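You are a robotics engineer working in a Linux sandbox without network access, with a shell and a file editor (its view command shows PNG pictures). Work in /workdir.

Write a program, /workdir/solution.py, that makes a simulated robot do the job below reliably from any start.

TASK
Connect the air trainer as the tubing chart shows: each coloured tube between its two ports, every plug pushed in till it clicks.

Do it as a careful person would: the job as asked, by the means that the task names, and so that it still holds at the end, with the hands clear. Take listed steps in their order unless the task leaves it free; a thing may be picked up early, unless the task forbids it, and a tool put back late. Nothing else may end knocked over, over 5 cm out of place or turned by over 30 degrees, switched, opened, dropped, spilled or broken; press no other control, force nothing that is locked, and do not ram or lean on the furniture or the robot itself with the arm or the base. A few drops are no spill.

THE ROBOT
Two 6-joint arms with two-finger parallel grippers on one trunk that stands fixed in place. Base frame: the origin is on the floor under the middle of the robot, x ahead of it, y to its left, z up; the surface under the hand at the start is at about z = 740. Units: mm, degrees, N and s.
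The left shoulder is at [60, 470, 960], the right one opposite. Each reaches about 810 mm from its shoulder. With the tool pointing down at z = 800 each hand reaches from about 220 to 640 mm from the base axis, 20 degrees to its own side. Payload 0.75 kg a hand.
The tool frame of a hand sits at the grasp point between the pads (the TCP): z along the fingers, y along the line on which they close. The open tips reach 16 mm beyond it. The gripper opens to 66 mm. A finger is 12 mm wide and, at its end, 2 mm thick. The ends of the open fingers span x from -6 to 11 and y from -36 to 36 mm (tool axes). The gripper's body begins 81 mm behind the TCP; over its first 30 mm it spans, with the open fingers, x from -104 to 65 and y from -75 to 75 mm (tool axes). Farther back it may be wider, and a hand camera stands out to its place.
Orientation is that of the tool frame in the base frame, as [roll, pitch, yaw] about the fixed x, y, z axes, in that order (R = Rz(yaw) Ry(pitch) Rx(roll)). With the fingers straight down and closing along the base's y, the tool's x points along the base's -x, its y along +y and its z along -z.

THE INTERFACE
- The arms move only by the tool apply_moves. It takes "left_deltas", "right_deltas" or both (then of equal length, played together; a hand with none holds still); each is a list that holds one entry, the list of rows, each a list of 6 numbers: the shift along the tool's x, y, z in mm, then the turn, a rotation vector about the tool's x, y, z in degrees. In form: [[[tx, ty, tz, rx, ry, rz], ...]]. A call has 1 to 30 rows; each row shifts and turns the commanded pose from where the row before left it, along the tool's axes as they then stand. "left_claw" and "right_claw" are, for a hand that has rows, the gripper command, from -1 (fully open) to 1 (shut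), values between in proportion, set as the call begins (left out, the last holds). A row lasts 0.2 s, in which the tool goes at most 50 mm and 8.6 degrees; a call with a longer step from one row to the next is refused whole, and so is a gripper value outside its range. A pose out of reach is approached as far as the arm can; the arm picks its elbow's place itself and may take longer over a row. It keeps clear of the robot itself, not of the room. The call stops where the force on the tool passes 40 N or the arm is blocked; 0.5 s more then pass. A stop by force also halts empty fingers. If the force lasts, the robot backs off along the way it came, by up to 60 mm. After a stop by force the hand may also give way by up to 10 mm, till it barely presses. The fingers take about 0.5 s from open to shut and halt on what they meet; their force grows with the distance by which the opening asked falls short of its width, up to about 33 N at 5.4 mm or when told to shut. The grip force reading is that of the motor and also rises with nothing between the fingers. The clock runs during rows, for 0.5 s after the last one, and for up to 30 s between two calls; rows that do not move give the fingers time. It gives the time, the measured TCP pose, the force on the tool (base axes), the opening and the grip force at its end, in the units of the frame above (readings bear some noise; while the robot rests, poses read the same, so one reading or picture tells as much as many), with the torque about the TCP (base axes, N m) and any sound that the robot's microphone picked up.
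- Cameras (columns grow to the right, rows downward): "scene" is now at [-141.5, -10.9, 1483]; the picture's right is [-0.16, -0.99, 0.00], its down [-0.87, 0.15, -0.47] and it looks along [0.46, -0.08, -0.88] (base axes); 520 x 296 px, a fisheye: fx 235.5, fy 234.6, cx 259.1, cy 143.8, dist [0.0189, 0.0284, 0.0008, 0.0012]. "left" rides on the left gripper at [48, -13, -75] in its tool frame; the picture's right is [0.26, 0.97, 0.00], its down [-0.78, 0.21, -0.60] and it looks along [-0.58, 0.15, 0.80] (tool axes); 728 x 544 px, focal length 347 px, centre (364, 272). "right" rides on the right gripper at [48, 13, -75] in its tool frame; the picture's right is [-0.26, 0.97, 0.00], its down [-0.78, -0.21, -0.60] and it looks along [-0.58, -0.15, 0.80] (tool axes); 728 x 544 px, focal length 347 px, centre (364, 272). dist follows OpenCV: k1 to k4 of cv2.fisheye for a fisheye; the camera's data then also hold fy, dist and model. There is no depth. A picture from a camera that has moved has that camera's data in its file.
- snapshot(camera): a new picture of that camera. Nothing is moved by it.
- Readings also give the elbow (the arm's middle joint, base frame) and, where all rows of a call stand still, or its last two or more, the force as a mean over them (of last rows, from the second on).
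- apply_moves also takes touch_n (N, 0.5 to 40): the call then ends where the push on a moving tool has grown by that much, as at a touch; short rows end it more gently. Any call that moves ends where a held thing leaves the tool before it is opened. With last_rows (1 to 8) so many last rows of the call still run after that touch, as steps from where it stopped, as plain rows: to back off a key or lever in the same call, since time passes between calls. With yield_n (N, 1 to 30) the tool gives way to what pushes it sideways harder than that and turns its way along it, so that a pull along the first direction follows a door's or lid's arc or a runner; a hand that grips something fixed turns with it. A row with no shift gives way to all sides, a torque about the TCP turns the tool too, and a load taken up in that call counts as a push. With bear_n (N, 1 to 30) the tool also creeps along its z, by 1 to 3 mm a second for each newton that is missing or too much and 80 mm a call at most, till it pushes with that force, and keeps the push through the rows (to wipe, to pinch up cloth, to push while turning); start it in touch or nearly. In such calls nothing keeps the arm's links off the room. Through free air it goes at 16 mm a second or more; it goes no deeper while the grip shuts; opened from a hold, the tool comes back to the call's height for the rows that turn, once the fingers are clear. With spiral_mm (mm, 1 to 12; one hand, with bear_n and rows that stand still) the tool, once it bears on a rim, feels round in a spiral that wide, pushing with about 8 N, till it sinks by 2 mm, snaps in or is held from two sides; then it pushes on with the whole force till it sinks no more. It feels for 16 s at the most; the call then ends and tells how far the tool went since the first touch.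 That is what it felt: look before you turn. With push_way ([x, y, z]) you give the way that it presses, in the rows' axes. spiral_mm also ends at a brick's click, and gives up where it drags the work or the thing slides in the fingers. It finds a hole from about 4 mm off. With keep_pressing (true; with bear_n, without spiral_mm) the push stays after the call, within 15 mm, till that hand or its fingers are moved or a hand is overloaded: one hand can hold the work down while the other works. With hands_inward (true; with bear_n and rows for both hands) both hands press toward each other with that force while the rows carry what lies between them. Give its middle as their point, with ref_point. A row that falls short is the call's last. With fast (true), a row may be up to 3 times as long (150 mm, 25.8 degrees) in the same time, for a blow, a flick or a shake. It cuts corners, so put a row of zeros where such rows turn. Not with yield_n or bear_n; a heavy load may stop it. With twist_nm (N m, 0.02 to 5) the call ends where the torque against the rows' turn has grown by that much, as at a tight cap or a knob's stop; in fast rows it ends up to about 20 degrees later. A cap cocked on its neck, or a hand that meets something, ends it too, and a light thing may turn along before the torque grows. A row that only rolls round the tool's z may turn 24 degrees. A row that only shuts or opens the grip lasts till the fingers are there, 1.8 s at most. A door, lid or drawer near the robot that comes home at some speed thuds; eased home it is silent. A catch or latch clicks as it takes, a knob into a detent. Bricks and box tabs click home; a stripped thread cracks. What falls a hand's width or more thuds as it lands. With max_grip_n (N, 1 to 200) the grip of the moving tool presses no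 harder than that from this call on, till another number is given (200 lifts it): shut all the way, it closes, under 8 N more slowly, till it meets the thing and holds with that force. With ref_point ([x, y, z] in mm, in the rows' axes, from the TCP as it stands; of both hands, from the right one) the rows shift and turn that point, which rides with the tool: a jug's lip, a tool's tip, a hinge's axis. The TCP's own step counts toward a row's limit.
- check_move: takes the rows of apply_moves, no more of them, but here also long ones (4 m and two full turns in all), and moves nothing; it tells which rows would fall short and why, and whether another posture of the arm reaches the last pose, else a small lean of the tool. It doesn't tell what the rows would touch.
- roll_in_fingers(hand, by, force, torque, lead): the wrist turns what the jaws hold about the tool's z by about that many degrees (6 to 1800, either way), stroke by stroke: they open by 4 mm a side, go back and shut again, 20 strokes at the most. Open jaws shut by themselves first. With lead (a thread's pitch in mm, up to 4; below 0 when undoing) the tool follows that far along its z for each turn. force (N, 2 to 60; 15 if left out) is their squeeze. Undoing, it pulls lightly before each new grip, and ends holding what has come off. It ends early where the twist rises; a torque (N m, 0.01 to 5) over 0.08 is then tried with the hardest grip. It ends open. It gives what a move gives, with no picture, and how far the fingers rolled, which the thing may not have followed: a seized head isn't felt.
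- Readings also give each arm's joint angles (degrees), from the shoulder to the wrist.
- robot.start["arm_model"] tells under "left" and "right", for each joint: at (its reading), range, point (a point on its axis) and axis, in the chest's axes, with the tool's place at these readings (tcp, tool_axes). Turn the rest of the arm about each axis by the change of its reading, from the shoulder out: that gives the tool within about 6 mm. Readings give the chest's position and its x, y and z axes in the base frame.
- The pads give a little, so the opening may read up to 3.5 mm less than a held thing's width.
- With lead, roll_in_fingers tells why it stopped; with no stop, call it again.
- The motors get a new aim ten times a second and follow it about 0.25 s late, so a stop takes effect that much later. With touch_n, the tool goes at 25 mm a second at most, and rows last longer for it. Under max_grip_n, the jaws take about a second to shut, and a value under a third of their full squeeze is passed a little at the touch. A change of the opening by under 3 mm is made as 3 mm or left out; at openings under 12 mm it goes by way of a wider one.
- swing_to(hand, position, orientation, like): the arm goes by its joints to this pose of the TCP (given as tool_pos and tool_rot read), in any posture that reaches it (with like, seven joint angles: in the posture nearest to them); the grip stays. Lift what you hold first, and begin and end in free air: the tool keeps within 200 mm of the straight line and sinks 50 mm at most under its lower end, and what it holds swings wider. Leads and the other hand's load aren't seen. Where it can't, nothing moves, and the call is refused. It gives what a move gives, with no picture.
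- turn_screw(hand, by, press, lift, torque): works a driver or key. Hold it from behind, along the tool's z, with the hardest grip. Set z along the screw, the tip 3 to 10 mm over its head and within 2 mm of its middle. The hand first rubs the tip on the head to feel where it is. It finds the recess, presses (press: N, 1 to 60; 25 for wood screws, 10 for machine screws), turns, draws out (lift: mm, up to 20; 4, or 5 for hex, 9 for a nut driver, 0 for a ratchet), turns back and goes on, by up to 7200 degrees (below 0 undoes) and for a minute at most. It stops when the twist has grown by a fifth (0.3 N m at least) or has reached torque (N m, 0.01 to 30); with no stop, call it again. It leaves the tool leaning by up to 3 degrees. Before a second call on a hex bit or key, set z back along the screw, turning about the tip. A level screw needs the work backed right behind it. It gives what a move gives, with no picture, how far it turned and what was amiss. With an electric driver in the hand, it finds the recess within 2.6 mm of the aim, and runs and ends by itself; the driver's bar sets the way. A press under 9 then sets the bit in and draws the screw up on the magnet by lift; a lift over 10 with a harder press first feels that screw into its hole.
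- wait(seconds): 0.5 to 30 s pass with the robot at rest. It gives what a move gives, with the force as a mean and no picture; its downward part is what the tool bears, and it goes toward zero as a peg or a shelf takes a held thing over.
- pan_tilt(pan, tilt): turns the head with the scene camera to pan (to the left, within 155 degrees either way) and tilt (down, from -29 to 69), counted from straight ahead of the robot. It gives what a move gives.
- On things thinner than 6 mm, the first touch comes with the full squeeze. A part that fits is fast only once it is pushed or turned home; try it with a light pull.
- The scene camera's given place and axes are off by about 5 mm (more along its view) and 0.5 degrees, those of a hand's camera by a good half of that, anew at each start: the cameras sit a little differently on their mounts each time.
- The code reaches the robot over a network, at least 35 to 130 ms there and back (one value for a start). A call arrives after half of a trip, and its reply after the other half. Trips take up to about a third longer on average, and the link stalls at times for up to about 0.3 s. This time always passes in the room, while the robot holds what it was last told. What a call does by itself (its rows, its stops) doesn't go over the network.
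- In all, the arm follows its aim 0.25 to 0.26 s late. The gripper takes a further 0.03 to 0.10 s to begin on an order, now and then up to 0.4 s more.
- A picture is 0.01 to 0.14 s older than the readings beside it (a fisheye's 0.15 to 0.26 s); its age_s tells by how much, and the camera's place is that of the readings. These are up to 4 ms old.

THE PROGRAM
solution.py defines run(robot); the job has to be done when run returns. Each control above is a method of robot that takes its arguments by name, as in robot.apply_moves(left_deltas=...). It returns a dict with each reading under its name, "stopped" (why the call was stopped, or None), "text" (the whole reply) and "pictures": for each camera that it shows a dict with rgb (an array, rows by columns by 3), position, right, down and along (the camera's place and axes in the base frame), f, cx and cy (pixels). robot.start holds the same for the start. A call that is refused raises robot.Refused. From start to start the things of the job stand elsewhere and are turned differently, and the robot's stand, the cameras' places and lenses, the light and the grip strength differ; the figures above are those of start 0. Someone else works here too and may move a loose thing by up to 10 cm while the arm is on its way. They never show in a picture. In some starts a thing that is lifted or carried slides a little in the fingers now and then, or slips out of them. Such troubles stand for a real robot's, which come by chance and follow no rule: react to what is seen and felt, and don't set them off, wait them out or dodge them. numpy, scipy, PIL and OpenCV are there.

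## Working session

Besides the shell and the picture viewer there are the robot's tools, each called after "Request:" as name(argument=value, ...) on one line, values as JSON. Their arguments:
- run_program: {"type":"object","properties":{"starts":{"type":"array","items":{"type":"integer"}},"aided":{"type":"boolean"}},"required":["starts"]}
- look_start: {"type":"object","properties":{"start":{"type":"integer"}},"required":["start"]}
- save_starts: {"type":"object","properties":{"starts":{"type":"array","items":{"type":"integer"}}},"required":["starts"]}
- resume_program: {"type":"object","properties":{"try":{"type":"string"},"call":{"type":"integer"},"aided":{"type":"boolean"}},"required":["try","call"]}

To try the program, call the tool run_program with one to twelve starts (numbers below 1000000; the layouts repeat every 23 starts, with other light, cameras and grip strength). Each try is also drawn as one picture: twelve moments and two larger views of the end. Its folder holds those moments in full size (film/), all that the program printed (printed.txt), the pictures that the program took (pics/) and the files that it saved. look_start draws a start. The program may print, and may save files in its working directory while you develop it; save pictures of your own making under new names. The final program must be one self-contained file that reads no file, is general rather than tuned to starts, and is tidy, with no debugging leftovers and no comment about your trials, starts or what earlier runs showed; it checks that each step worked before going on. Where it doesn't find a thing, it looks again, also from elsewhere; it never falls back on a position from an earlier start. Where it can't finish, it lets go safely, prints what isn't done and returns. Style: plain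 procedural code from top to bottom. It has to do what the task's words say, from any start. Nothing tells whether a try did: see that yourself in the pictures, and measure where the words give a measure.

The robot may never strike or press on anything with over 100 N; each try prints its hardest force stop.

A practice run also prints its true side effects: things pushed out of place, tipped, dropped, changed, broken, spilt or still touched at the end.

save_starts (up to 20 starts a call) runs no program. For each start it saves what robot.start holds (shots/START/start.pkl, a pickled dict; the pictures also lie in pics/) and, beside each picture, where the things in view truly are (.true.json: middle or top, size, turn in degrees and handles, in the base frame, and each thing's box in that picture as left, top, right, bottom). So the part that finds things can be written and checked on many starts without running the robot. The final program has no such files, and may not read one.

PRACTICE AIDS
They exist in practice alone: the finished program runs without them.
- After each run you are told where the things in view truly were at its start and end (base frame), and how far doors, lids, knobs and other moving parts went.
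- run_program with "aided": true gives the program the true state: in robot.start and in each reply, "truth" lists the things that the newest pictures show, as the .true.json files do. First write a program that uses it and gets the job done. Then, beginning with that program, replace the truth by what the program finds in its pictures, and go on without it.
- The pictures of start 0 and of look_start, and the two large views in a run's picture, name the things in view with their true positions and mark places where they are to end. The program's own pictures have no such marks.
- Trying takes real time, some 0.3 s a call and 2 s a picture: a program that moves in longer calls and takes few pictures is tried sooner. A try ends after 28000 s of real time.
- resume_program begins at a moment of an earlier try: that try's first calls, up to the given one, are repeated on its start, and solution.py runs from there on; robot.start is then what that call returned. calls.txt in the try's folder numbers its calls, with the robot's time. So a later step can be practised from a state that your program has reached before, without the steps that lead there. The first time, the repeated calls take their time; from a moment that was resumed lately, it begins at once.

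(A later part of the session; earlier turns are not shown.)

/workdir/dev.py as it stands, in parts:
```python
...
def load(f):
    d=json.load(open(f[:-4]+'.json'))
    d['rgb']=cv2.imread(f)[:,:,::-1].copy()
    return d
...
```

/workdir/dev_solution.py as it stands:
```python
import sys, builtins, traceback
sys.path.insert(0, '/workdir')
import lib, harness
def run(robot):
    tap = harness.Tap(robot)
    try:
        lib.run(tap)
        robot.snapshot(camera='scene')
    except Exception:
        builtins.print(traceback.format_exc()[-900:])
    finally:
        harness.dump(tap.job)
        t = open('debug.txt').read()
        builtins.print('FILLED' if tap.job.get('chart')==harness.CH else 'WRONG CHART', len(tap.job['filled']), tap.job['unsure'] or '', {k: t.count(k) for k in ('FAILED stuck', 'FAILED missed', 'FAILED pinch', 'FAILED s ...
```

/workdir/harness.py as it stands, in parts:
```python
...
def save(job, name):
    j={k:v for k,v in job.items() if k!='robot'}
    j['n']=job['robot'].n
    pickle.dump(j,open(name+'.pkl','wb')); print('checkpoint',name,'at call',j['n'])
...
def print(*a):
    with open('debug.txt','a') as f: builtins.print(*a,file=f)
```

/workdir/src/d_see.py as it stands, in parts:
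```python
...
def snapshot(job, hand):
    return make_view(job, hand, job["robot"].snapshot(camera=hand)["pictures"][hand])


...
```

```bash
cd /workdir; cat src/h_job.py src/e_survey.py; grep -n "blue call 351" runs/050_start95/debug.txt
```

```text
# ---------------------------------------------------------------- the job

def connect(job, colour, plug, port, hand, tilt):
    """Take a plug from the table and push it into its port. Tells whether it clicked; the hand ends empty."""
    grip = pick_up(job, hand, colour, plug, grip_for(tilt))
    if grip is None:
        print('   FAILED stuck')  # DEBUG
        return False
    job["plugs"][colour] = [note for note in job["plugs"][colour] if note["plug"] is not plug]
    cost, roll = best_roll(job, hand, port, grip)
    if cost == np.inf or not carry(job, hand, at_port(job, port, -55, roll), grip):
        set_aside(job, hand)
        print('   FAILED stuck')  # DEBUG
        return False
    if not plug_in(job, hand, colour, port, grip, roll):
        set_aside(job, hand)
        check_ports(job, [port])
        print('   FAILED missed')  # DEBUG
        return False
    job["filled"].add(port)
    let_go(job, hand)
    return True


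def free_tube(job, colour, pairs):
    """Move a tube whose plugs can't be taken as they lie, by the gentlest means first. Tells if there was one."""
    dragging = job["tries"][colour][-2:] != ["dragged", "dragged"]
    return (dragging and any(known_covered(job, plug) and draw_clear(job, colour, plug) for plug, _ in pairs)
            or any(shift_tube(job, colour, *pair, AWKWARD) for pair in pairs)
            or dragging and draw_out(job, colour)
            or any(shift_tube(job, colour, *pair) for pair in pairs))


def advance(job, colour):
    """Take one loose plug of a tube to its port, or lay the tube so that it can be. Tells if there was a way."""
    save(job, 'c%d' % job['robot'].n)  # DEBUG
    plugs, tries = find_loose(job, colour), job["tries"][colour]
    if not plugs:
        print(colour, 'NOT FOUND')  # DEBUG
        return draw_out(job, colour)
    pairs = pair_up(job, colour, plugs)
    ways = sorted([(known_covered(job, pair[0]), cost + 20 * rank, *pair, hand, tilt) for rank, pair in enumerate(pairs)
                   for cost, hand, tilt in direct_ways(job, *pair)], key=lambda way: way[:2])
    print(colour, 'call', job["robot"].n, [(p[0].round(), round(heading_of(p)), port) for p, port in pairs], [(w[0], round(w[1], 1), *w[3:]) for w in ways[:1]])  # DEBUG
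    if not ways or ways[0][0] or tries[-2:] == ["failed", "failed"]:
        if free_tube(job, colour, pairs):
            return True
    elif tries.count("shifted") < 3 and lies_badly(job, colour, pairs):
        if any(shift_tube(job, colour, *pair) for pair in pairs):
            return True
    if ways:
        _, _, plug, port, hand, tilt = ways[0]
        job["failures"].append((port, hand, tilt))
        tries.append("connected" if connect(job, colour, plug, port, hand, tilt) else "failed")
    return bool(ways)


def plug_depth(job, view, port):
    """How deep a view shows the right plug in a port: zero if the port is bare, None if the view doesn't tell."""
    colour = job["chart"][port]
    fits = [fit_plug(job, view, colour, at_port(job, port, depth, 0), (15, 1, 1, 15, 2, 2), (6, 4, 3, 3, 3))
            for depth in (SEATED, 11.5, 8.5, 5.5, 2.5)]
    plug, match, visible = max(fits, key=lambda fit: fit[1])
    tip = (place(plug, [NIPPLE_END, 0, 0]) - port_points(job["errors"])[port]) @ trainer_pose(job["errors"])[1]
    if match > 0.6 and visible > 0.5 and tip[0] > 1 and np.hypot(*tip[1:]) < 4:
        return tip[0]
    plug = at_port(job, port, SEATED, 0)
    in_sight = visible_outline(job, view, plug, False)[2] > 0.6
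    return 0.0 if in_sight and overlap(view, colour, plug) < 0.2 else None


def see_depths(job, ports, height, aside):
    """How deep the plugs stand in some neighbouring ports, measured against the other plugs in the picture."""
    view = overlook(job, port_points(job["errors"])[[ports[0], ports[-1]]].mean(axis=0) + [-15, aside, 0], height)
    if view is None:
        return {}
    show(job, view, 'red', 'check')  # DEBUG
    around = [port for port in job["filled"] if PORT_Y[ports[-1]] - 90 < PORT_Y[port] < PORT_Y[ports[0]] + 90]
    depths = {port: plug_depth(job, view, port) for port in set(ports + around)}
    home = [depth for depth in depths.values() if depth and depth > 9]
    error = np.median(home) - SEATED if len(home) > 2 else 0.0
    print('   check', ports, {p: d and round(float(d), 1) for p, d in depths.items()})  # DEBUG
    return {port: depths[port] and max(depths[port] - error, 1.0) for port in ports if depths[port] is not None}


def push_again(job, port, depth):
    """Take hold of a plug that stands part way in its port and push it home.

    One that is still latched goes home without a click, so it is put in afresh only at the second try."""
    colour, grip, again = job["chart"][port], grip_for(TILTS[1]), port in job["unsure"]
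    job["filled"].add(port)
    job["unsure"].add(port)
    (_, roll), hand = min((best_roll(job, hand, port, grip), hand) for hand in HANDS)
    tool = compose(at_port(job, port, depth, roll), invert(grip))
    travel(job, hand, shifted(tool, -40, 0, 90), shifted(tool, -10, 0, 45), opening=PICKING_WIDTH)
    reach_down(job, hand, tool)
    grip = measure_grip(job, hand, colour, look(job, hand), grip) if holds_plug(job, hand) else None
    if grip is not None and not push_home(job, hand, port, grip, roll) and again:
        draw_back(job, hand, port, grip, roll)
        job[hand]["load"] = colour
        if not plug_in(job, hand, colour, port, grip, roll):
            set_aside(job, hand)
            return
    let_go(job, hand)


def check_ports(job, ports):
    """Look whether these ports hold their plugs, again from elsewhere if in doubt, and push home what isn't."""
    depths = {}
    for height, aside in ((240.0, 0.0), (190.0, 25.0), (190.0, -25.0)):
        left = [port for port in ports if 0 < depths.get(port, 1.0) < SHORT_OF_HOME]
        while left:
            near = [port for port in left if PORT_Y[left[0]] - PORT_Y[port] < 190]
            depths.update(see_depths(job, near, height, aside))
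            left = left[len(near):]
    for port, depth in depths.items():
        if depth == 0:
            port in job["filled"] and print('   NOT SEATED', port, depth)  # DEBUG
            job["filled"].discard(port)
            job["unsure"].discard(port)
            job["hints"][job["chart"][port]].append(at_port(job, port, -50, 0)[0])
        elif depth < SHORT_OF_HOME or port not in job["filled"]:
            print('   NOT SEATED', port, depth)  # DEBUG
            push_again(job, port, depth)
        else:
            job["unsure"].discard(port)


def clear_hands(job):
    """Lay down what a hand still holds and take both hands away."""
    for hand in HANDS:
        if job[hand]["load"] is not None:
            set_aside(job, hand)
        park(job, hand)


def attempt(job, step, *details):
    """Do one step of the job. If an arm can't go on with it, say so and clear the hands."""
    try:
        return step(job, *details)
    except (RuntimeError, job["robot"].Refused) as trouble:
        print("Broke off a step:", trouble)
        clear_hands(job)
        return True


def missing(job):
    return [port for port in range(len(PORTS)) if port not in job["filled"] or port in job["unsure"]]


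def connect_all(job):
    """Go through the tubes and check all ports, and again for what is still missing."""
    for _ in range(5):
        job["failures"] = []
        for colour in COLOURS:
            for _ in range(9):
                if not open_ports(job, colour) or not attempt(job, advance, colour):
                    break
        save(job, 'c%d' % job['robot'].n)  # DEBUG
        attempt(job, check_ports, list(range(len(PORTS))))
        if not missing(job):
            return


def run(robot):
    job = new_job(robot)
    robot.job = job  # DEBUG
    try:
        get_bearings(job)
        print('trainer', trainer_pose(job['errors'])[0], job['errors'][3])  # DEBUG
        job["chart"] = read_chart(job)
        connect_all(job)
        clear_hands(job)
    except (RuntimeError, robot.Refused) as trouble:
        print("Had to give up:", trouble)
    for port in missing(job):
        print(f"Not done: no plug has clicked home in {PORTS[port]}.")
    if not missing(job):
        print("All five tubes are connected.")


# ---------------------------------------------------------------- getting to know the place

def get_bearings(job):
    """Measure the cameras' mounts, find the trainer and learn the errors of both arms."""
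    for hand in HANDS:
        side = side_of(hand)
        views = [make_view(job, hand, job["robot"].start["pictures"][hand])]
        for y in (380, 220):
            travel(job, hand, (np.array([370.0, side * y, 900.0]), tool_turn(0, -5)))
            views.append(snapshot(job, hand))
        measure_mount(job, hand, views)
        for x, y, z, tilt, heading in ((330, 130, 880, 45, 0), (380, 90, 860, 45, 0), (300, 60, 900, 50, -10),
                                       (350, 200, 880, 45, -15), (400, 150, 880, 40, -10)):
            travel(job, hand, (np.array([x, 30 + side * y, z], float), tool_turn(side * heading, tilt)), opening=0)
            if find_trainer(job, snapshot(job, hand)):
                break
        else:
            raise RuntimeError("the trainer's ports aren't in sight")
        outer = port_points(job["errors"])[::side][0]
        for share, back, up, tilt, heading in ((0.0, 130, 70, 30, 0), (0.0, 90, 140, 5, -20), (0.4, 70, 50, 22, 10),
                                               (0.7, 150, 130, 10, 15), (0.9, 120, 60, 15, -15)):
            position = np.array([outer[0] - back, 40 * side + share * (outer[1] - 40 * side), outer[2] + up])
            for step in range(8):
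                pose = position + step * np.array([-10, 10 * side, 0]), tool_turn(side * heading, tilt)
                if strain(job, hand, pose) < 6:
                    travel(job, hand, pose, opening=66)
                    look(job, hand)
                    break


def easiest_look(job, choices):
    """Look from the cheapest of these (cost, hand, pose). None if none of them can be reached."""
    cost, hand, pose = min(choices, key=lambda choice: choice[0])
    if cost == np.inf:
        return None
    travel(job, hand, pose, opening=20)
    return look(job, hand)


def read_chart(job):
    """Look at the tubing chart from one place after another till its whole diagram is read."""
    for aside, distance in CHART_VIEWS:
        middle, choices = place(chart_pose(job), [0, aside, 0]), []
        for hand, heading, tilt in itertools.product(HANDS, (0, -15, 15, -30, 30), (40, 50, 60)):
            rotation = tool_turn(heading, tilt)
            pose = middle - rotation @ (distance * SIGHT + job[hand]["mount"][0]), rotation
            choices.append((strain(job, hand, pose) + abs(heading) / 10 + job[hand]["parked"], hand, pose))
        view = easiest_look(job, choices)
        view is not None and show(job, view, 'red', 'chart')  # DEBUG
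        chart = None if view is None else read_diagram(job, view)
        print('CHART', aside, distance, chart)  # DEBUG
        if chart is not None:
            return chart
    raise RuntimeError("the tubing chart can't be read")


def overlook(job, point, height):
    """A picture of this spot on the table from about this height, by the hand that has it easiest."""
    choices = []
    for hand, heading, tilt, share in itertools.product(HANDS, (0, -30, 30), (-12, 0, 12, 24), (1.0, 0.8)):
        rotation = tool_turn(heading, tilt)
        sight = rotation @ SIGHT
        camera = np.r_[point[:2], table_height(job)] + sight / sight[2] * height * share
        pose = camera - rotation @ job[hand]["mount"][0], rotation
        cost = strain(job, hand, pose) + abs(heading) / 20 + (tilt + 12) / 18 + 5 * (1 - share) + job[hand]["parked"]
        choices.append((cost, hand, pose))
    return easiest_look(job, choices)


def note_view(job, view):
    """Keep where a view shows loose plugs, unless they were seen better before."""
    for colour in COLOURS:
        for plug, quality in find_plugs(job, view, colour) if open_ports(job, colour) else ():
            noted = job["plugs"][colour]
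            same = [np.linalg.norm(note["plug"][0] - plug[0]) < PLUGS_APART for note in noted]
            if all(quality > note["quality"] for note in itertools.compress(noted, same)):
                noted = [note for note, replaced in zip(noted, same) if not replaced]
                noted.append({"plug": level(plug), "quality": quality, "covered": cover(view, colour, level(plug)) > 0.1})
                job["plugs"][colour] = sorted(noted, key=lambda note: -note["quality"])


def find_loose(job, colour):
    """Look over the table, first where they were last, till the loose plugs of a tube are seen."""
    wanted, front = len(open_ports(job, colour)), trainer_pose(job["errors"])[0][0]
    hints = job["hints"][colour] + [note["plug"][0] for note in job["plugs"][colour]]
    middle = hints[0] if hints else port_points(job["errors"])[ports_of(job, colour)].mean(axis=0)
    spots = [np.array([x, y, 0.0]) for x in np.arange(front - 70, 200, -110) for y in (-520, -320, -110, 110, 320, 520)]
    spots.sort(key=lambda spot: np.linalg.norm((spot - middle)[:2] * [1.5, 1]))
    job["plugs"][colour], job["hints"][colour], doubted = [], [], []
    for spot in hints[:3] + spots:
        height = 320.0
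        while spot is not None:
            view = overlook(job, spot, height)
            if view is not None:
                note_view(job, view)
                show(job, view, colour, 'find')  # DEBUG
            unsure = [note["plug"][0] for note in job["plugs"][colour][:wanted] if note["quality"] < 0.6
                      and all(np.linalg.norm(note["plug"][0] - other) > 20 for other in doubted)]
            spot, height = unsure[0] if unsure else None, 230.0
            doubted += unsure[:1]
        if sum(note["quality"] > 0.3 for note in job["plugs"][colour]) >= wanted:
            break
    found = job["plugs"][colour][:wanted]
    job["covered"] += [note["plug"][0] for note in found if note["covered"]]
    return [note["plug"] for note in found]


def new_job(robot):
    job = {"robot": robot, "errors": np.zeros(len(DOUBT)), "spread": np.diag(DOUBT ** 2), "sightings": [],
           "clicks": 0, "failures": [], "covered": [], "filled": set(), "unsure": set()}
    for notes in ("plugs", "hints", "tries"):
        job[notes] = {colour: [] for colour in COLOURS}
    for hand in HANDS:
        job[hand] = describe_arm(robot.start, hand)
    return job
146:blue call 351 [(array([375., 216., 751.]), 12, 8), (array([361., 283., 749.]), 12, 6)] []
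```

```bash
cd /workdir; sed -n 146,175p runs/050_start95/debug.txt; python3 - <<'E'
import pickle, numpy as np
log=pickle.load(open('runs/050_start95/log.pkl','rb'))
for n,name,kw,r in log:
    if 365<=n<=445:
        h='left' if 'left_deltas' in kw else 'right' if 'right_deltas' in kw else None
        if h: print(n,name,h,round(r['time'],1),r[h+'_tool_pos'],r[h+'_tool_rot'],r[h+'_grip_width'],r[h+'_force'],r.get('heard'))
        else: print(n,name,kw)
E
cat tmp/v3.py
```

```text
blue call 351 [(array([375., 216., 751.]), 12, 8), (array([361., 283., 749.]), 12, 6)] []
   traced 47 plans 3 crossing 0
   shift left whole 128 [231.7 198.8 743.5] 322 -52 cost 1.1 to [ 447.1 -139.   740.5]
   aside (array([-0., -0.,  0.]), np.float64(3.0))
   shut 2.9 miss [-0.6 -0.2  0.6 -0.1 -0.  -0.2]
checkpoint c380 at call 380
  [call 391]  thud, thud, thud
blue call 425 [(array([ 332., -232.,  749.]), -25, 8)] [(False, np.float64(0.0), 8, 'right', 21)]
   FAILED stuck
checkpoint c428 at call 428
blue NOT FOUND
checkpoint c470 at call 470
   check [0, 1, 2, 3] {0: 14.1, 1: 14.8, 2: 14.7, 3: 14.6, 4: 14.4}
   check [4, 5, 6, 7] {3: 14.3, 4: 14.7, 5: 14.8, 6: 0.0, 7: 15.0}
   check [8, 9] {8: 0.0, 9: 15.2, 7: 15.2}
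checkpoint c477 at call 477
blue NOT FOUND
checkpoint c524 at call 524
   check [0, 1, 2, 3] {0: 14.6, 1: 15.4, 2: 15.4, 3: 15.1, 4: 14.9}
   check [4, 5, 6, 7] {3: 14.6, 4: 14.7, 5: 15.0, 6: 0.0, 7: 15.2}
   check [8, 9] {8: 0.0, 9: 15.0, 7: 14.9}
checkpoint c531 at call 531
blue NOT FOUND
checkpoint c578 at call 578
   check [0, 1, 2, 3] {0: 14.4, 1: 15.2, 2: 15.1, 3: 15.0, 4: 14.9}
   check [4, 5, 6, 7] {3: 14.5, 4: 14.6, 5: 14.7, 6: 0.0, 7: 15.1}
   check [8, 9] {8: 0.0, 9: 14.7, 7: 15.0}
checkpoint c585 at call 585
blue NOT FOUND
checkpoint c632 at call 632
365 apply_moves left 421.9 [234.9, 206.8, 757.3] [178.8, -12.8, 145.0] 16.9 [0.7, -0.1, 1.1] None
366 apply_moves left 422.9 [234.3, 207.1, 756.7] [178.9, -12.8, 145.1] 2.9 [1.5, -0.9, 0.8] None
367 apply_moves left 424.1 [236.0, 206.2, 792.3] [-170.5, -12.7, 142.9] 2.9 [1.8, -2.3, -2.2] None
368 apply_moves left 425.2 [245.5, 207.9, 839.0] [179.2, -2.4, 145.1] 2.9 [2.5, -2.1, -1.2] None
369 apply_moves left 426.4 [261.5, 208.2, 889.5] [179.0, -2.7, 145.0] 2.9 [-0.2, -0.1, -1.6] None
370 apply_moves left 427.6 [275.3, 208.4, 941.1] [179.1, -2.7, 145.0] 2.9 [0.1, -0.3, -2.0] None
371 apply_moves left 428.8 [290.5, 208.6, 989.0] [179.2, -2.9, 144.9] 2.9 [-0.4, -0.4, -2.7] None
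372 apply_moves left 430.1 [317.6, 150.7, 986.1] [179.9, -3.6, 136.2] 2.9 [-2.4, 3.1, -1.1] None
373 apply_moves left 431.5 [346.7, 97.5, 986.3] [-180.0, -3.5, 127.6] 2.9 [-3.0, 3.9, -1.8] None
374 apply_moves left 432.9 [370.8, 41.5, 987.1] [-179.3, 6.7, 118.5] 2.9 [-3.4, 5.2, -0.9] None
375 apply_moves left 434.1 [395.1, -12.4, 986.4] [171.3, 16.7, 107.1] 2.9 [-2.9, 5.8, -1.0] None
376 apply_moves left 435.4 [421.6, -66.7, 985.4] [160.1, 25.6, 91.9] 2.9 [-3.3, 5.1, -0.3] None
377 apply_moves left 436.8 [451.3, -117.5, 982.4] [147.1, 32.6, 71.9] 2.9 [-5.3, 7.2, -1.5] None
378 apply_moves left 443.0 [278.7, -122.8, 762.5] [-177.9, 27.4, 93.3] 2.5 [2.1, -4.4, -1.2] None
379 apply_moves left 444.2 [278.4, -122.7, 761.6] [-177.9, 27.4, 93.1] 17.6 [-0.2, -0.3, 0.1] None
380 apply_moves left 445.8 [281.2, -108.5, 804.9] [-178.4, 27.4, 92.9] 17.6 [2.0, -6.2, -2.7] None
381 apply_moves left 447.0 [283.5, -108.9, 863.3] [-179.0, 27.5, 92.7] 17.6 [0.7, -1.0, -1.1] None
382 apply_moves left 451.4 [389.2, 453.8, 1000.0] [-179.0, -7.3, -176.9] 17.6 [4.7, -0.1, 0.0] None
383 apply_moves right 453.9 [434.7, -142.2, 969.4] [-180.0, -10.2, -173.7] 19.8 [-5.5, -4.7, -1.6] None
384 snapshot {'camera': 'right'}
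385 apply_moves right 455.0 [418.4, -114.3, 968.4] [-179.7, -10.3, -173.7] 19.8 [-5.8, -4.7, -1.8] None
386 snapshot {'camera': 'right'}
387 apply_moves right 456.5 [421.1, -114.2, 996.5] [-178.7, 13.6, -173.4] 19.8 [4.2, 5.2, 1.4] None
388 snapshot {'camera': 'right'}
389 apply_moves right 458.7 [427.0, -329.4, 974.4] [179.9, -10.3, -174.2] 19.8 [4.2, 1.8, 0.1] None
390 snapshot {'camera': 'right'}
391 apply_moves right 461.0 [313.8, -116.5, 970.0] [179.5, -9.8, -173.3] 19.8 [-3.3, -4.2, -1.1] thud, thud, thud
392 snapshot {'camera': 'right'}
393 apply_moves right 463.5 [536.8, -327.7, 968.6] [180.0, -11.1, -174.6] 19.8 [-6.5, -2.5, -1.2] None
394 snapshot {'camera': 'right'}
395 apply_moves right 465.4 [404.2, -445.5, 1001.7] [-179.7, -3.4, -173.6] 19.8 [4.4, 0.8, 0.5] None
396 apply_moves left 468.0 [416.8, 135.2, 977.8] [177.9, -14.2, -177.6] 20.5 [-5.7, 3.5, -3.1] None
397 snapshot {'camera': 'left'}
398 apply_moves left 470.7 [392.0, 455.9, 1001.7] [-179.6, -7.7, -176.5] 20.5 [3.5, -0.8, -0.2] None
399 apply_moves right 472.2 [315.6, -331.5, 974.3] [179.6, -9.6, -173.0] 19.8 [4.2, 0.2, 0.7] None
400 snapshot {'camera': 'right'}
401 apply_moves right 473.9 [402.7, -443.6, 994.6] [-179.5, -4.7, -173.7] 19.8 [-3.3, -1.1, -0.8] None
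402 apply_moves left 476.5 [416.9, 136.2, 995.3] [178.0, 10.2, -177.4] 20.5 [-3.3, 3.5, -2.1] None
403 snapshot {'camera': 'left'}
404 apply_moves left 478.2 [311.2, 138.9, 977.6] [177.3, -13.5, -176.7] 20.5 [3.1, -3.1, -1.3] None
405 snapshot {'camera': 'left'}
406 apply_moves left 480.9 [390.4, 457.7, 1000.3] [-179.7, -7.8, -176.9] 20.5 [4.2, -0.2, 0.5] None
407 apply_moves right 482.0 [429.0, -529.2, 966.5] [-179.7, -11.4, -173.6] 19.8 [-4.1, 1.0, -1.4] None
408 snapshot {'camera': 'right'}
409 apply_moves right 483.5 [538.0, -522.7, 968.6] [-179.6, -11.5, -173.7] 19.8 [-6.3, -0.6, -1.8] None
410 snapshot {'camera': 'right'}
411 apply_moves right 485.6 [320.6, -531.9, 974.8] [-179.6, -10.5, -173.4] 19.8 [3.3, 0.8, 0.2] None
412 snapshot {'camera': 'right'}
413 apply_moves right 487.1 [403.5, -444.1, 999.9] [-178.7, -4.4, -173.3] 19.8 [-4.1, -0.5, -1.7] None
414 apply_moves left 488.5 [413.8, 342.2, 977.4] [178.9, -14.8, -177.1] 20.5 [-3.6, 1.1, -1.7] None
415 snapshot {'camera': 'left'}
416 apply_moves left 490.2 [526.7, 348.1, 974.3] [179.0, -15.2, -176.7] 20.5 [-6.4, 1.3, -3.1] None
417 snapshot {'camera': 'left'}
418 apply_moves left 492.5 [308.9, 343.4, 981.9] [178.5, -13.9, -177.2] 20.5 [2.5, -2.3, 1.3] None
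419 snapshot {'camera': 'left'}
420 apply_moves left 494.6 [410.7, 542.1, 973.3] [-179.4, -15.3, -176.8] 20.5 [-4.0, -0.4, -0.7] None
421 snapshot {'camera': 'left'}
422 apply_moves left 496.2 [522.4, 541.3, 974.2] [-180.0, -15.2, -176.8] 20.5 [-5.8, 0.1, -1.4] None
423 snapshot {'camera': 'left'}
424 apply_moves left 498.3 [303.3, 536.6, 981.3] [-179.6, -14.2, -177.1] 20.5 [2.7, 0.8, 0.8] None
425 snapshot {'camera': 'left'}
426 apply_moves left 499.8 [388.4, 454.9, 1000.1] [179.6, -7.9, -177.1] 20.5 [-3.1, -1.1, -0.2] None
427 apply_moves right 503.0 [330.9, -217.9, 812.2] [-179.3, 22.3, 163.9] 25.9 [0.0, 0.0, 1.1] None
428 snapshot {'camera': 'right'}
429 apply_moves right 504.3 [332.5, -218.2, 855.8] [-179.9, 23.1, 163.6] 25.9 [-0.2, -0.7, -2.7] None
430 apply_moves right 506.5 [363.8, -239.8, 969.6] [-179.7, -10.3, -173.9] 19.8 [-4.1, -1.9, -2.2] None
431 snapshot {'camera': 'right'}
432 apply_moves right 507.8 [315.8, -328.0, 975.3] [179.5, -9.8, -173.4] 19.8 [2.6, 1.5, 0.8] None
433 snapshot {'camera': 'right'}
434 apply_moves right 509.1 [424.4, -327.7, 968.5] [180.0, -11.0, -173.4] 19.8 [-3.9, -1.7, -1.4] None
435 snapshot {'camera': 'right'}
436 apply_moves right 511.2 [308.3, -114.2, 969.2] [179.8, -10.2, -173.3] 19.8 [-2.8, -3.8, -1.0] None
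437 snapshot {'camera': 'right'}
438 apply_moves right 512.8 [421.9, -117.3, 969.2] [179.9, -10.5, -174.5] 19.8 [-6.3, -5.0, -2.2] None
439 snapshot {'camera': 'right'}
440 apply_moves right 515.0 [536.9, -326.0, 973.6] [179.8, -10.5, -174.2] 19.8 [5.9, 1.6, 0.6] None
441 snapshot {'camera': 'right'}
442 apply_moves right 517.1 [417.0, -110.3, 994.9] [-178.4, 13.6, -172.2] 19.8 [4.6, 5.3, 0.6] None
443 snapshot {'camera': 'right'}
444 apply_moves right 520.6 [319.4, -531.8, 972.7] [179.9, -10.7, -173.6] 19.8 [4.0, 0.4, -0.3] None
445 snapshot {'camera': 'right'}
import sys; sys.path.insert(0,'/workdir')
from lib import *; from harness import *; from mont import mont
import glob
# v3.py run cols scale n n n : upright montage of kept views
d=glob.glob('runs/%s/v'%sys.argv[1].replace('s','_start'))[0]
ims=[]
for a in sys.argv[4:]:
    fs=sorted(glob.glob(d+'/*.pkl'))
    fs=[f for f in fs if int(f.split('/')[-1][:4])>=int(a)][:1] if a.isdigit() else [f for f in fs if a in f.split('/')[-1]]
    for f in fs:
        j,v,t=load_view(f); im=v['rgb'].astype(np.uint8)[:,:,::-1].copy()
        cv2.putText(im,f.split('/')[-1][:-4]+' '+v['hand'],(5,30),0,1.0,(0,255,255),2); ims.append(im)
mont(ims,'tmp/m.png',int(sys.argv[2]),float(sys.argv[3]))
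```

```bash
cd /workdir; ls runs/050_start95/v | sed -n 1,200p | tr '\n' ' ' ; python3 tmp/v3.py 050s95 3 0.6 352 356 384 386 388 390 392 400 428
```

```text
0040_chart.pkl 0043_find.pkl 0045_pick.pkl 0051_held.pkl 0056_line.pkl 0058_line.pkl 0074_find.pkl 0076_pick.pkl 0082_held.pkl 0087_line.pkl 0089_line.pkl 0109_find.pkl 0111_pick.pkl 0117_held.pkl 0122_line.pkl 0124_line.pkl 0141_find.pkl 0143_pick.pkl 0149_held.pkl 0154_line.pkl 0156_line.pkl 0173_find.pkl 0175_find.pkl 0177_pick.pkl 0184_held.pkl 0190_line.pkl 0192_line.pkl 0207_find.pkl 0210_pick.pkl 0216_held.pkl 0226_line.pkl 0228_line.pkl 0253_find.pkl 0255_trace.pkl 0259_pinch.pkl 0261_pinch.pkl 0282_find.pkl 0284_pick.pkl 0290_held.pkl 0295_line.pkl 0297_line.pkl 0316_find.pkl 0318_pick.pkl 0326_held.pkl 0331_line.pkl 0333_line.pkl 0351_find.pkl 0353_trace.pkl 0359_pinch.pkl 0361_pinch.pkl 0384_find.pkl 0386_find.pkl 0388_find.pkl 0390_find.pkl 0392_find.pkl 0394_find.pkl 0397_find.pkl 0400_find.pkl 0403_find.pkl 0405_find.pkl 0408_find.pkl 0410_find.pkl 0412_find.pkl 0415_find.pkl 0417_find.pkl 0419_find.pkl 0421_find.pkl 0423_find.pkl 0425_find.pkl 0428_pick.pkl 0431_find.pkl 0433_find.pkl 0435_find.pkl 0437_find.pkl 0439_find.pkl 0441_find.pkl 0443_find.pkl 0445_find.pkl 0447_find.pkl 0450_find.pkl 0452_find.pkl 0455_find.pkl 0458_find.pkl 0460_find.pkl 0462_find.pkl 0464_find.pkl 0466_find.pkl 0468_find.pkl 0470_find.pkl 0472_check.pkl 0475_check.pkl 0477_check.pkl 0479_find.pkl 0481_find.pkl 0483_find.pkl 0485_find.pkl 0487_find.pkl 0489_find.pkl 0492_find.pkl 0494_find.pkl 0497_find.pkl 0499_find.pkl 0501_find.pkl 0504_find.pkl 0507_find.pkl 0510_find.pkl 0512_find.pkl 0515_find.pkl 0518_find.pkl 0520_find.pkl 0522_find.pkl 0524_find.pkl 0526_check.pkl 0529_check.pkl 0531_check.pkl 0533_find.pkl 0535_find.pkl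 0537_find.pkl 0539_find.pkl 0541_find.pkl 0543_find.pkl 0546_find.pkl 0548_find.pkl 0551_find.pkl 0553_find.pkl 0555_find.pkl 0558_find.pkl 0561_find.pkl 0564_find.pkl 0566_find.pkl 0569_find.pkl 0572_find.pkl 0574_find.pkl 0576_find.pkl 0578_find.pkl 0580_check.pkl 0583_check.pkl 0585_check.pkl 0587_find.pkl 0589_find.pkl 0591_find.pkl 0593_find.pkl 0595_find.pkl 0597_find.pkl 0600_find.pkl 0602_find.pkl 0605_find.pkl 0607_find.pkl 0609_find.pkl 0612_find.pkl 0615_find.pkl 0618_find.pkl 0620_find.pkl 0623_find.pkl 0626_find.pkl 0628_find.pkl 0630_find.pkl 0632_find.pkl 0634_check.pkl 0637_check.pkl 0639_check.pkl 0641_find.pkl 0643_find.pkl 0645_find.pkl 0647_find.pkl 0649_find.pkl 0651_find.pkl 0654_find.pkl 0656_find.pkl 0659_find.pkl 0661_find.pkl 0663_find.pkl 0666_find.pkl 0669_find.pkl 0672_find.pkl 0674_find.pkl 0677_find.pkl 0680_find.pkl 0682_find.pkl 0684_find.pkl 0686_find.pkl 0688_check.pkl 0691_check.pkl 0693_check.pkl 
```

View /workdir/tmp/m.png

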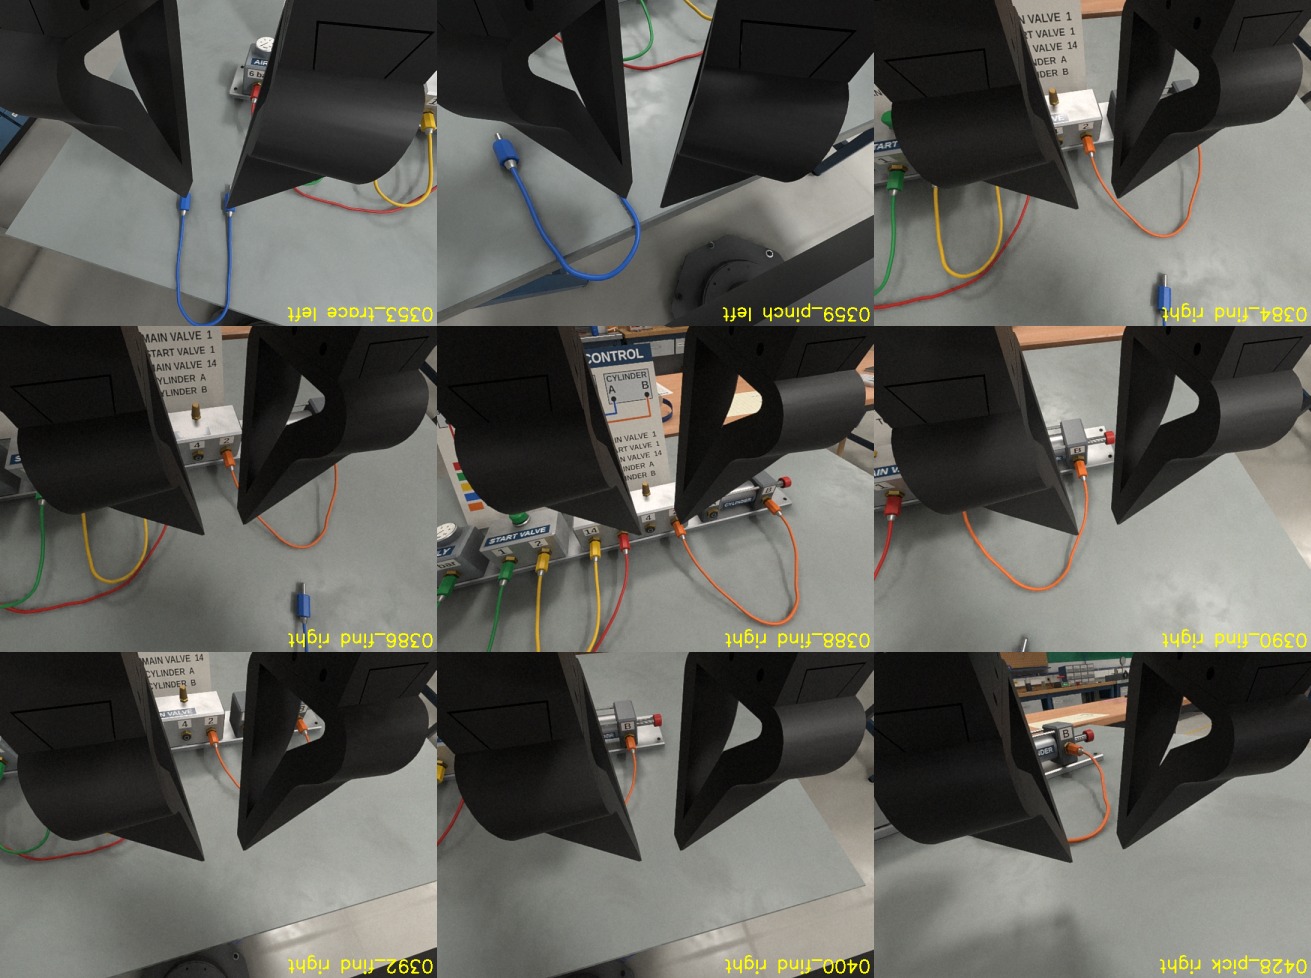

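```bash
cd /workdir; cat > solution.py <<'E'
import pickle, numpy as np
from PIL import Image
def run(robot):
    log=pickle.load(open('/workdir/runs/050_start95/log.pkl','rb'))
    def tell(tag):
        r=robot.snapshot(camera='scene')
        print(tag, [(t) for t in r.get('truth',[]) if 'blue' in str(t)])
        Image.fromarray(r['pictures']['scene']['rgb'].astype('uint8')).save(f's_{tag}.png')
        r=robot.snapshot(camera='left')
        Image.fromarray(r['pictures']['left']['rgb'].astype('uint8')).save(f'l_{tag}.png')
    tell('366')
    for n,name,kw,r in log:
        if 367<=n<=383:
            getattr(robot,name)(**kw)
            if n in (371,374,377,378,379,380,381,382,383): tell(str(n))
E
sed -n 360,385p runs/050_start95/calls.txt | cut -c1-150
```

```text
360 417.7 s apply_moves
361 417.7 s snapshot
362 419.0 s apply_moves
363 420.1 s apply_moves
364 421.1 s apply_moves
365 421.9 s apply_moves
366 422.9 s apply_moves
367 424.1 s apply_moves
368 425.2 s apply_moves
369 426.4 s apply_moves
370 427.6 s apply_moves
371 428.8 s apply_moves
372 430.1 s apply_moves
373 431.5 s apply_moves
374 432.9 s apply_moves
375 434.1 s apply_moves
376 435.4 s apply_moves
377 436.8 s apply_moves
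378 443.0 s apply_moves
379 444.2 s apply_moves
380 445.8 s apply_moves
381 447.0 s apply_moves
382 451.4 s apply_moves
383 453.9 s apply_moves
384 454.0 s snapshot
385 455.0 s apply_moves
```

Request:
resume_program(try="050_start95", call=366, aided=true)

```text
start 95: the program ran to its end; ended at 459 s after 37 calls; force stops 0; side effects: none; picture: runs/051_start95/film.png
truly, at the start (base frame, mm): red link tube middle [374.0, -135.0, 743.0]; red tube plug middle [449.0, -6.0, 747.0], turned -60.0 degrees; red tube plug middle [523.0, -136.0, 747.0], turned -60.0 degrees; green link tube middle [372.0, 172.0, 743.0]; green tube plug middle [466.0, 184.0, 747.0], turned -104.0 degrees; green tube plug middle [450.0, 117.0, 747.0], turned -104.0 degrees; yellow link tube middle [307.0, -350.0, 743.0]; yellow tube plug middle [383.0, -293.0, 747.0], turned -74.0 degrees; yellow tube plug middle [401.0, -358.0, 747.0], turned -74.0 degrees; blue link tube middle [274.0, 235.0, 743.0]; blue tube plug middle [358.0, 289.0, 747.0], turned -77.0 degrees; blue tube plug middle [373.0, 223.0, 747.0], turned -77.0 degrees; orange link tube middle [414.0, -296.0, 743.0]; orange tube plug middle [509.0, -237.0, 747.0], turned -76.0 degrees; orange tube plug middle [526.0, -303.0, 747.0], turned -76.0 degrees; start valve button middle [617.0, 63.0, 830.0], slid to -0.0 (shut 0.0, open 5.0)
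truly, at the end (base frame, mm): red link tube middle [453.0, 67.0, 757.0]; red tube plug middle [559.0, 222.0, 780.0], turned -90.0 degrees; green link tube middle [472.0, 128.0, 767.0]; green tube plug middle [559.0, 168.0, 780.0], turned -90.0 degrees; green tube plug middle [559.0, 88.0, 780.0], turned -90.0 degrees; yellow link tube middle [472.0, -2.0, 772.0]; blue link tube middle [324.0, -161.0, 744.0]; blue tube plug middle [415.0, -206.0, 748.0], turned -129.0 degrees; blue tube plug middle [374.0, -240.0, 747.0], turned -132.0 degrees; orange link tube middle [462.0, -266.0, 761.0]; orange tube plug middle [559.0, -179.0, 780.0], turned -90.0 degrees; start valve button middle [617.0, 63.0, 830.0], slid to -0.0 (shut 0.0, open 5.0); tubing chart middle [790.0, -2.0, 873.0], turned -91.0 degrees
truly, parts that move: start valve button slides from 0 (shut) to 5 (open) mm: -0 at the start, -0 to -0 on the way, -0 at the end
e link tube', 'centre': [446.0, -134.0, 917.0], 'corners': [[426.0, -170.0, 881.0], [426.0, -170.0, 881.0], [460.0, -113.0, 935.0], [460.0, -112.0, 930.0]], 'top_z': 987.0}, {'name': 'blue tube plug', 'centre': [453.0, -116.0, 794.0], 'size': [15.0, 15.0, 49.0], 'yaw': -123.0, 'tilt': 5, 'foot_top_z': [769.0, 820.0]}, {'name': 'blue tube plug', 'centre': [425.0, -172.0, 859.0], 'size': [15.0, 15.0, 49.0], 'yaw': -121.0, 'tilt': 7, 'foot_top_z': [833.0, 884.0]}]
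378 [{'name': 'blue link tube', 'centre': [327.0, -159.0, 748.0], 'corners': [[273.0, -139.0, 757.0], [361.0, -222.0, 747.0], [398.0, -191.0, 747.0], [294.0, -114.0, 742.0]], 'top_z': 763.0}, {'name': 'blue tube plug', 'centre': [376.0, -239.0, 748.0], 'size': [15.0, 15.0, 49.0], 'yaw': -140.0, 'tilt': 90, 'foot_top_z': [737.0, 758.0]}]
379 [{'name': 'blue link tube', 'centre': [324.0, -161.0, 744.0], 'corners': [[266.0, -148.0, 744.0], [357.0, -225.0, 747.0], [398.0, -191.0, 747.0], [294.0, -115.0, 743.0]], 'top_z': 747.0}, {'name': 'blue tube plug', 'centre': [415.0, -206.0, 748.0], 'size': [15.0, 15.0, 49.0], 'yaw': -129.0, 'tilt': 90, 'foot_top_z': [740.0, 755.0]}]
380 [{'name': 'blue link tube', 'centre': [324.0, -161.0, 744.0], 'corners': [[266.0, -148.0, 744.0], [357.0, -225.0, 747.0], [398.0, -191.0, 747.0], [294.0, -115.0, 743.0]], 'top_z': 747.0}, {'name': 'blue tube plug', 'centre': [415.0, -206.0, 748.0], 'size': [15.0, 15.0, 49.0], 'yaw': -129.0, 'tilt': 90, 'foot_top_z': [740.0, 755.0]}]
381 [{'name': 'blue link tube', 'centre': [324.0, -161.0, 744.0], 'corners': [[266.0, -148.0, 744.0], [357.0, -225.0, 747.0], [398.0, -191.0, 747.0], [294.0, -115.0, 743.0]], 'top_z': 747.0}, {'name': 'blue tube plug', 'centre': [415.0, -206.0, 748.0], 'size': [15.0, 15.0, 49.0], 'yaw': -129.0, 'tilt': 90, 'foot_top_z': [740.0, 755.0]}]
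382 [{'name': 'blue link tube', 'centre': [324.0, -161.0, 744.0], 'corners': [[266.0, -148.0, 744.0], [357.0, -225.0, 747.0], [398.0, -191.0, 747.0], [294.0, -115.0, 743.0]], 'top_z': 747.0}, {'name': 'blue tube plug', 'centre': [415.0, -206.0, 748.0], 'size': [15.0, 15.0, 49.0], 'yaw': -129.0, 'tilt': 90, 'foot_top_z': [740.0, 755.0]}, {'name': 'blue tube plug', 'centre': [374.0, -240.0, 747.0], 'size': [15.0, 15.0, 49.0], 'yaw': -132.0, 'tilt': 90, 'foot_top_z': [740.0, 755.0]}]
383 [{'name': 'blue link tube', 'centre': [324.0, -161.0, 744.0], 'corners': [[266.0, -148.0, 744.0], [357.0, -225.0, 747.0], [398.0, -191.0, 747.0], [294.0, -115.0, 743.0]], 'top_z': 747.0}]
```

```bash
cd /workdir; cp dev_solution.py solution.py; cut -c1-560 runs/051_start95/printed.txt | head -5; ls runs/051_start95; python3 - <<'E'
import cv2,glob,numpy as np
d='runs/051_start95/'
rows=[]
tags=['366','371','374','377','378','380']
ims=[cv2.resize(cv2.imread(d+f's_{t}.png')[60:260,130:430],None,fx=1.5,fy=1.5) for t in tags]
a=np.vstack([np.hstack(ims[:3]),np.hstack(ims[3:])])
ims=[cv2.resize(cv2.imread(d+f'l_{t}.png')[::-1,::-1],(450,336)) for t in tags]
b=np.vstack([np.hstack(ims[:3]),np.hstack(ims[3:])])
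cv2.imwrite('tmp/m.png',np.vstack([a,b]))
E
```

```text
366 [{'name': 'blue link tube', 'centre': [270.0, 233.0, 743.0], 'corners': [[217.0, 247.0, 742.0], [228.0, 200.0, 741.0], [350.0, 217.0, 747.0], [328.0, 282.0, 747.0]], 'top_z': 747.0}, {'name': 'blue tube plug', 'centre': [350.0, 287.0, 747.0], 'size': [15.0, 15.0, 49.0], 'yaw': -77.0, 'tilt': 90, 'foot_top_z': [740.0, 755.0]}, {'name': 'blue tube plug', 'centre': [372.0, 223.0, 747.0], 'size': [15.0, 15.0, 49.0], 'yaw': -76.0, 'tilt': 90, 'foot_top_z': [740.0, 755.0]}]
371 [{'name': 'blue link tube', 'centre': [291.0, 201.0, 915.0], 'corners': [[264.0, 222.0, 939.0], [322.0, 175.0, 868.0], [322.0, 175.0, 868.0], [264.0, 222.0, 934.0]], 'top_z': 977.0}, {'name': 'blue tube plug', 'centre': [298.0, 206.0, 804.0], 'size': [15.0, 15.0, 49.0], 'yaw': -37.0, 'tilt': 13, 'foot_top_z': [778.0, 829.0]}]
374 [{'name': 'blue link tube', 'centre': [368.0, 28.0, 913.0], 'corners': [[354.0, 58.0, 930.0], [388.0, -10.0, 871.0], [388.0, -10.0, 871.0], [354.0, 58.0, 935.0]], 'top_z': 978.0}, {'name': 'blue tube plug', 'centre': [361.0, 34.0, 796.0], 'size': [15.0, 15.0, 49.0], 'yaw': -63.0, 'tilt': 8, 'foot_top_z': [771.0, 822.0]}, {'name': 'blue tube plug', 'centre': [389.0, -13.0, 849.0], 'size': [15.0, 15.0, 49.0], 'yaw': -63.0, 'tilt': 9, 'foot_top_z': [823.0, 874.0]}]
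377 [{'name': 'blue link tube', 'centre': [446.0, -134.0, 917.0], 'corners': [[426.0, -170.0, 881.0], [426.0, -170.0, 881.0], [460.0, -113.0, 935.0], [460.0, -112.0, 930.0]], 'top_z': 987.0}, {'name': 'blue tube plug', 'centre': [453.0, -116.0, 794.0], 'size': [15.0, 15.0, 49.0], 'yaw': -123.0, 'tilt': 5, 'foot_top_z': [769.0, 820.0]}, {'name': 'blue tube plug', 'centre': [425.0, -172.0, 859.0], 'size': [15.0, 15.0, 49.0], 'yaw': -121.0, 'tilt': 7, 'foot_top_z': [833.0, 884.0]}]
378 [{'name': 'blue link tube', 'centre': [327.0, -159.0, 748.0], 'corners': [[273.0, -139.0, 757.0], [361.0, -222.0, 747.0], [398.0, -191.0, 747.0], [294.0, -114.0, 742.0]], 'top_z': 763.0}, {'name': 'blue tube plug', 'centre': [376.0, -239.0, 748.0], 'size': [15.0, 15.0, 49.0], 'yaw': -140.0, 'tilt': 90, 'foot_top_z': [737.0, 758.0]}]
calls.txt
film
film.png
l_366.png
l_371.png
l_374.png
l_377.png
l_378.png
l_379.png
l_380.png
l_381.png
l_382.png
l_383.png
pics
printed.txt
s_366.png
s_371.png
s_374.png
s_377.png
s_378.png
s_379.png
s_380.png
s_381.png
s_382.png
s_383.png
solution.py
```

View /workdir/tmp/m.png

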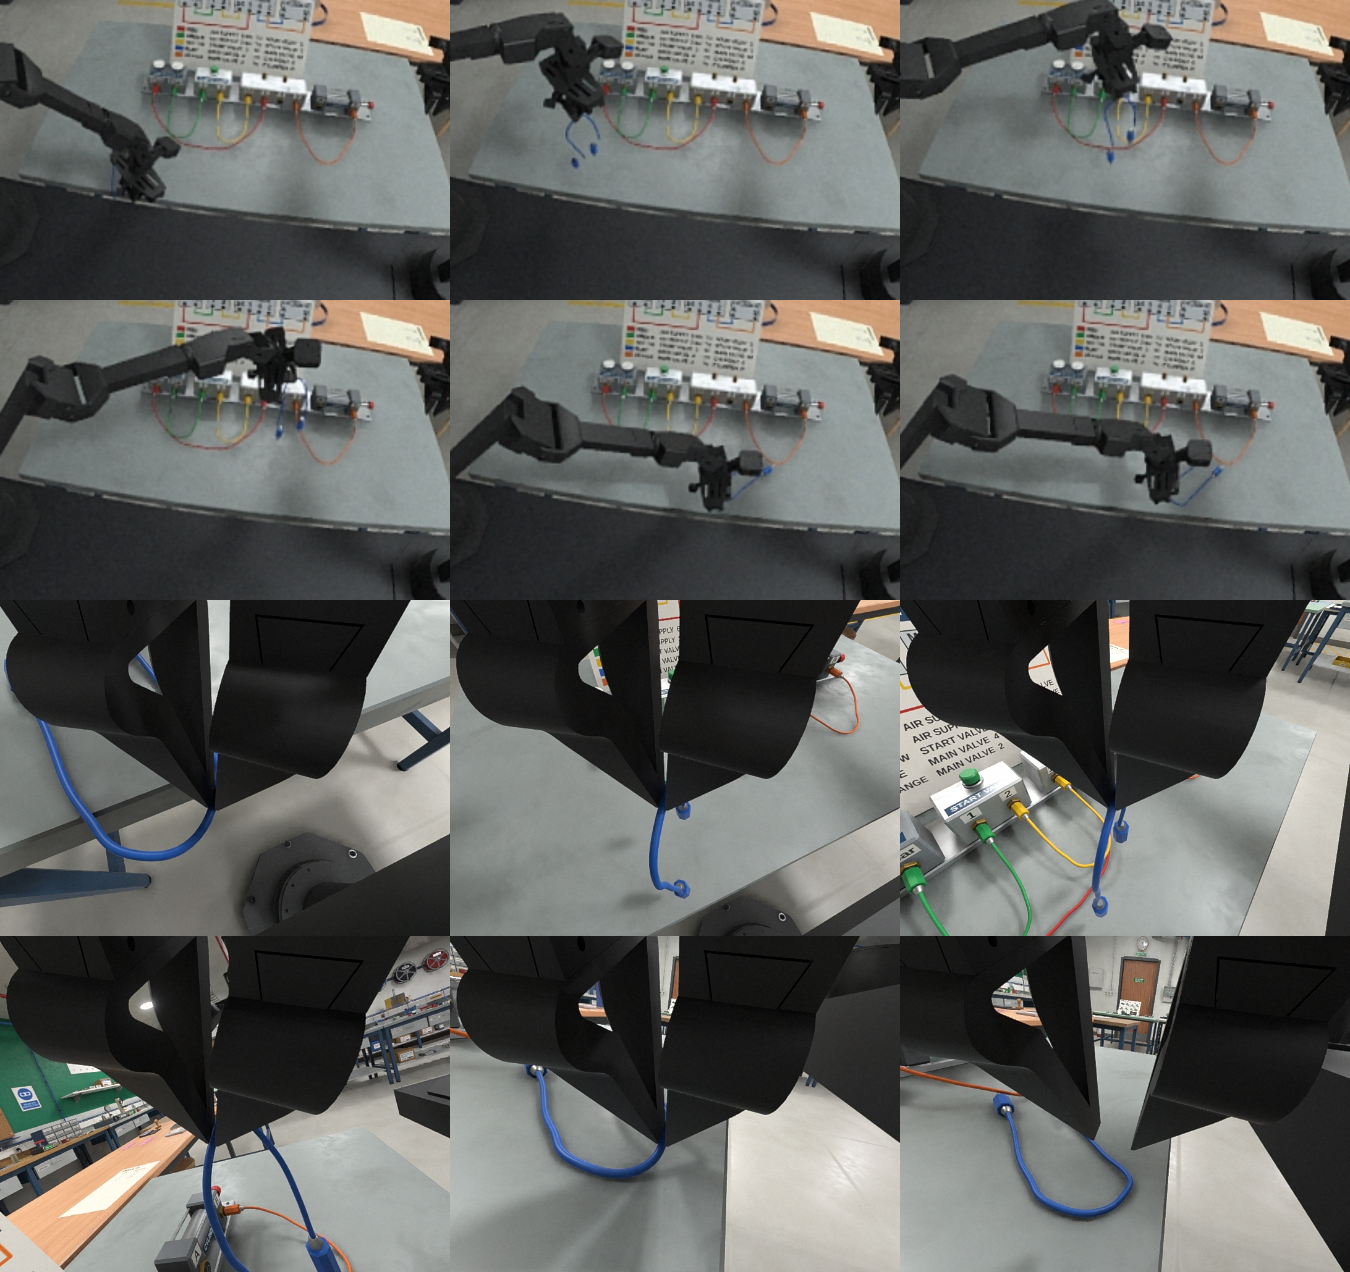

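```bash
cd /workdir; cat > solution.py <<'E'
import pickle, numpy as np
from PIL import Image
def run(robot):
    for k in range(2):
        r=robot.snapshot(camera='scene')
        print(k, [(t) for t in r.get('truth',[]) if 'blue' in str(t)])
        Image.fromarray(r['pictures']['scene']['rgb'].astype('uint8')).save(f's_{k}.png')
        r=robot.snapshot(camera='left')
        print(k, [(t) for t in r.get('truth',[]) if 'blue' in str(t)])
        Image.fromarray(r['pictures']['left']['rgb'].astype('uint8')).save(f'l_{k}.png')
        robot.wait(seconds=1)
E
```

```text
(no output)
```

Request:
resume_program(try="050_start95", call=378, aided=true)

```text
start 95: the program ran to its end; ended at 447 s after 6 calls; force stops 0; side effects: blue link is still touched; picture: runs/052_start95/film.png
truly, at the start (base frame, mm): red link tube middle [374.0, -135.0, 743.0]; red tube plug middle [449.0, -6.0, 747.0], turned -60.0 degrees; red tube plug middle [523.0, -136.0, 747.0], turned -60.0 degrees; green link tube middle [372.0, 172.0, 743.0]; green tube plug middle [466.0, 184.0, 747.0], turned -104.0 degrees; green tube plug middle [450.0, 117.0, 747.0], turned -104.0 degrees; yellow link tube middle [307.0, -350.0, 743.0]; yellow tube plug middle [383.0, -293.0, 747.0], turned -74.0 degrees; yellow tube plug middle [401.0, -358.0, 747.0], turned -74.0 degrees; blue link tube middle [274.0, 235.0, 743.0]; blue tube plug middle [358.0, 289.0, 747.0], turned -77.0 degrees; blue tube plug middle [373.0, 223.0, 747.0], turned -77.0 degrees; orange link tube middle [414.0, -296.0, 743.0]; orange tube plug middle [509.0, -237.0, 747.0], turned -76.0 degrees; orange tube plug middle [526.0, -303.0, 747.0], turned -76.0 degrees; start valve button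 middle [617.0, 63.0, 830.0], slid to -0.0 (shut 0.0, open 5.0)
truly, at the end (base frame, mm): red link tube middle [453.0, 67.0, 757.0]; blue link tube middle [254.0, -152.0, 723.0]; blue tube plug middle [341.0, -248.0, 748.0], turned -117.0 degrees; orange link tube middle [462.0, -266.0, 761.0]; orange tube plug middle [559.0, -179.0, 780.0], turned -90.0 degrees
truly, parts that move: start valve button slides from 0 (shut) to 5 (open) mm: -0 at the start, -0 to -0 on the way, -0 at the end
0 [{'name': 'blue link tube', 'centre': [253.0, -152.0, 725.0], 'corners': [[213.0, -122.0, 629.0], [322.0, -237.0, 748.0], [322.0, -237.0, 748.0], [251.0, -113.0, 744.0]], 'top_z': 761.0}, {'name': 'blue tube plug', 'centre': [342.0, -247.0, 748.0], 'size': [15.0, 15.0, 49.0], 'yaw': -117.0, 'tilt': 90, 'foot_top_z': [738.0, 758.0]}]
0 [{'name': 'blue link tube', 'centre': [253.0, -153.0, 725.0], 'corners': [[210.0, -127.0, 630.0], [322.0, -237.0, 748.0], [322.0, -237.0, 748.0], [250.0, -113.0, 744.0]], 'top_z': 761.0}]
1 [{'name': 'blue link tube', 'centre': [254.0, -151.0, 723.0], 'corners': [[216.0, -119.0, 627.0], [321.0, -238.0, 748.0], [321.0, -238.0, 748.0], [249.0, -114.0, 745.0]], 'top_z': 760.0}]
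1 [{'name': 'blue link tube', 'centre': [254.0, -151.0, 723.0], 'corners': [[215.0, -118.0, 627.0], [321.0, -238.0, 748.0], [321.0, -238.0, 748.0], [249.0, -114.0, 745.0]], 'top_z': 760.0}]
```

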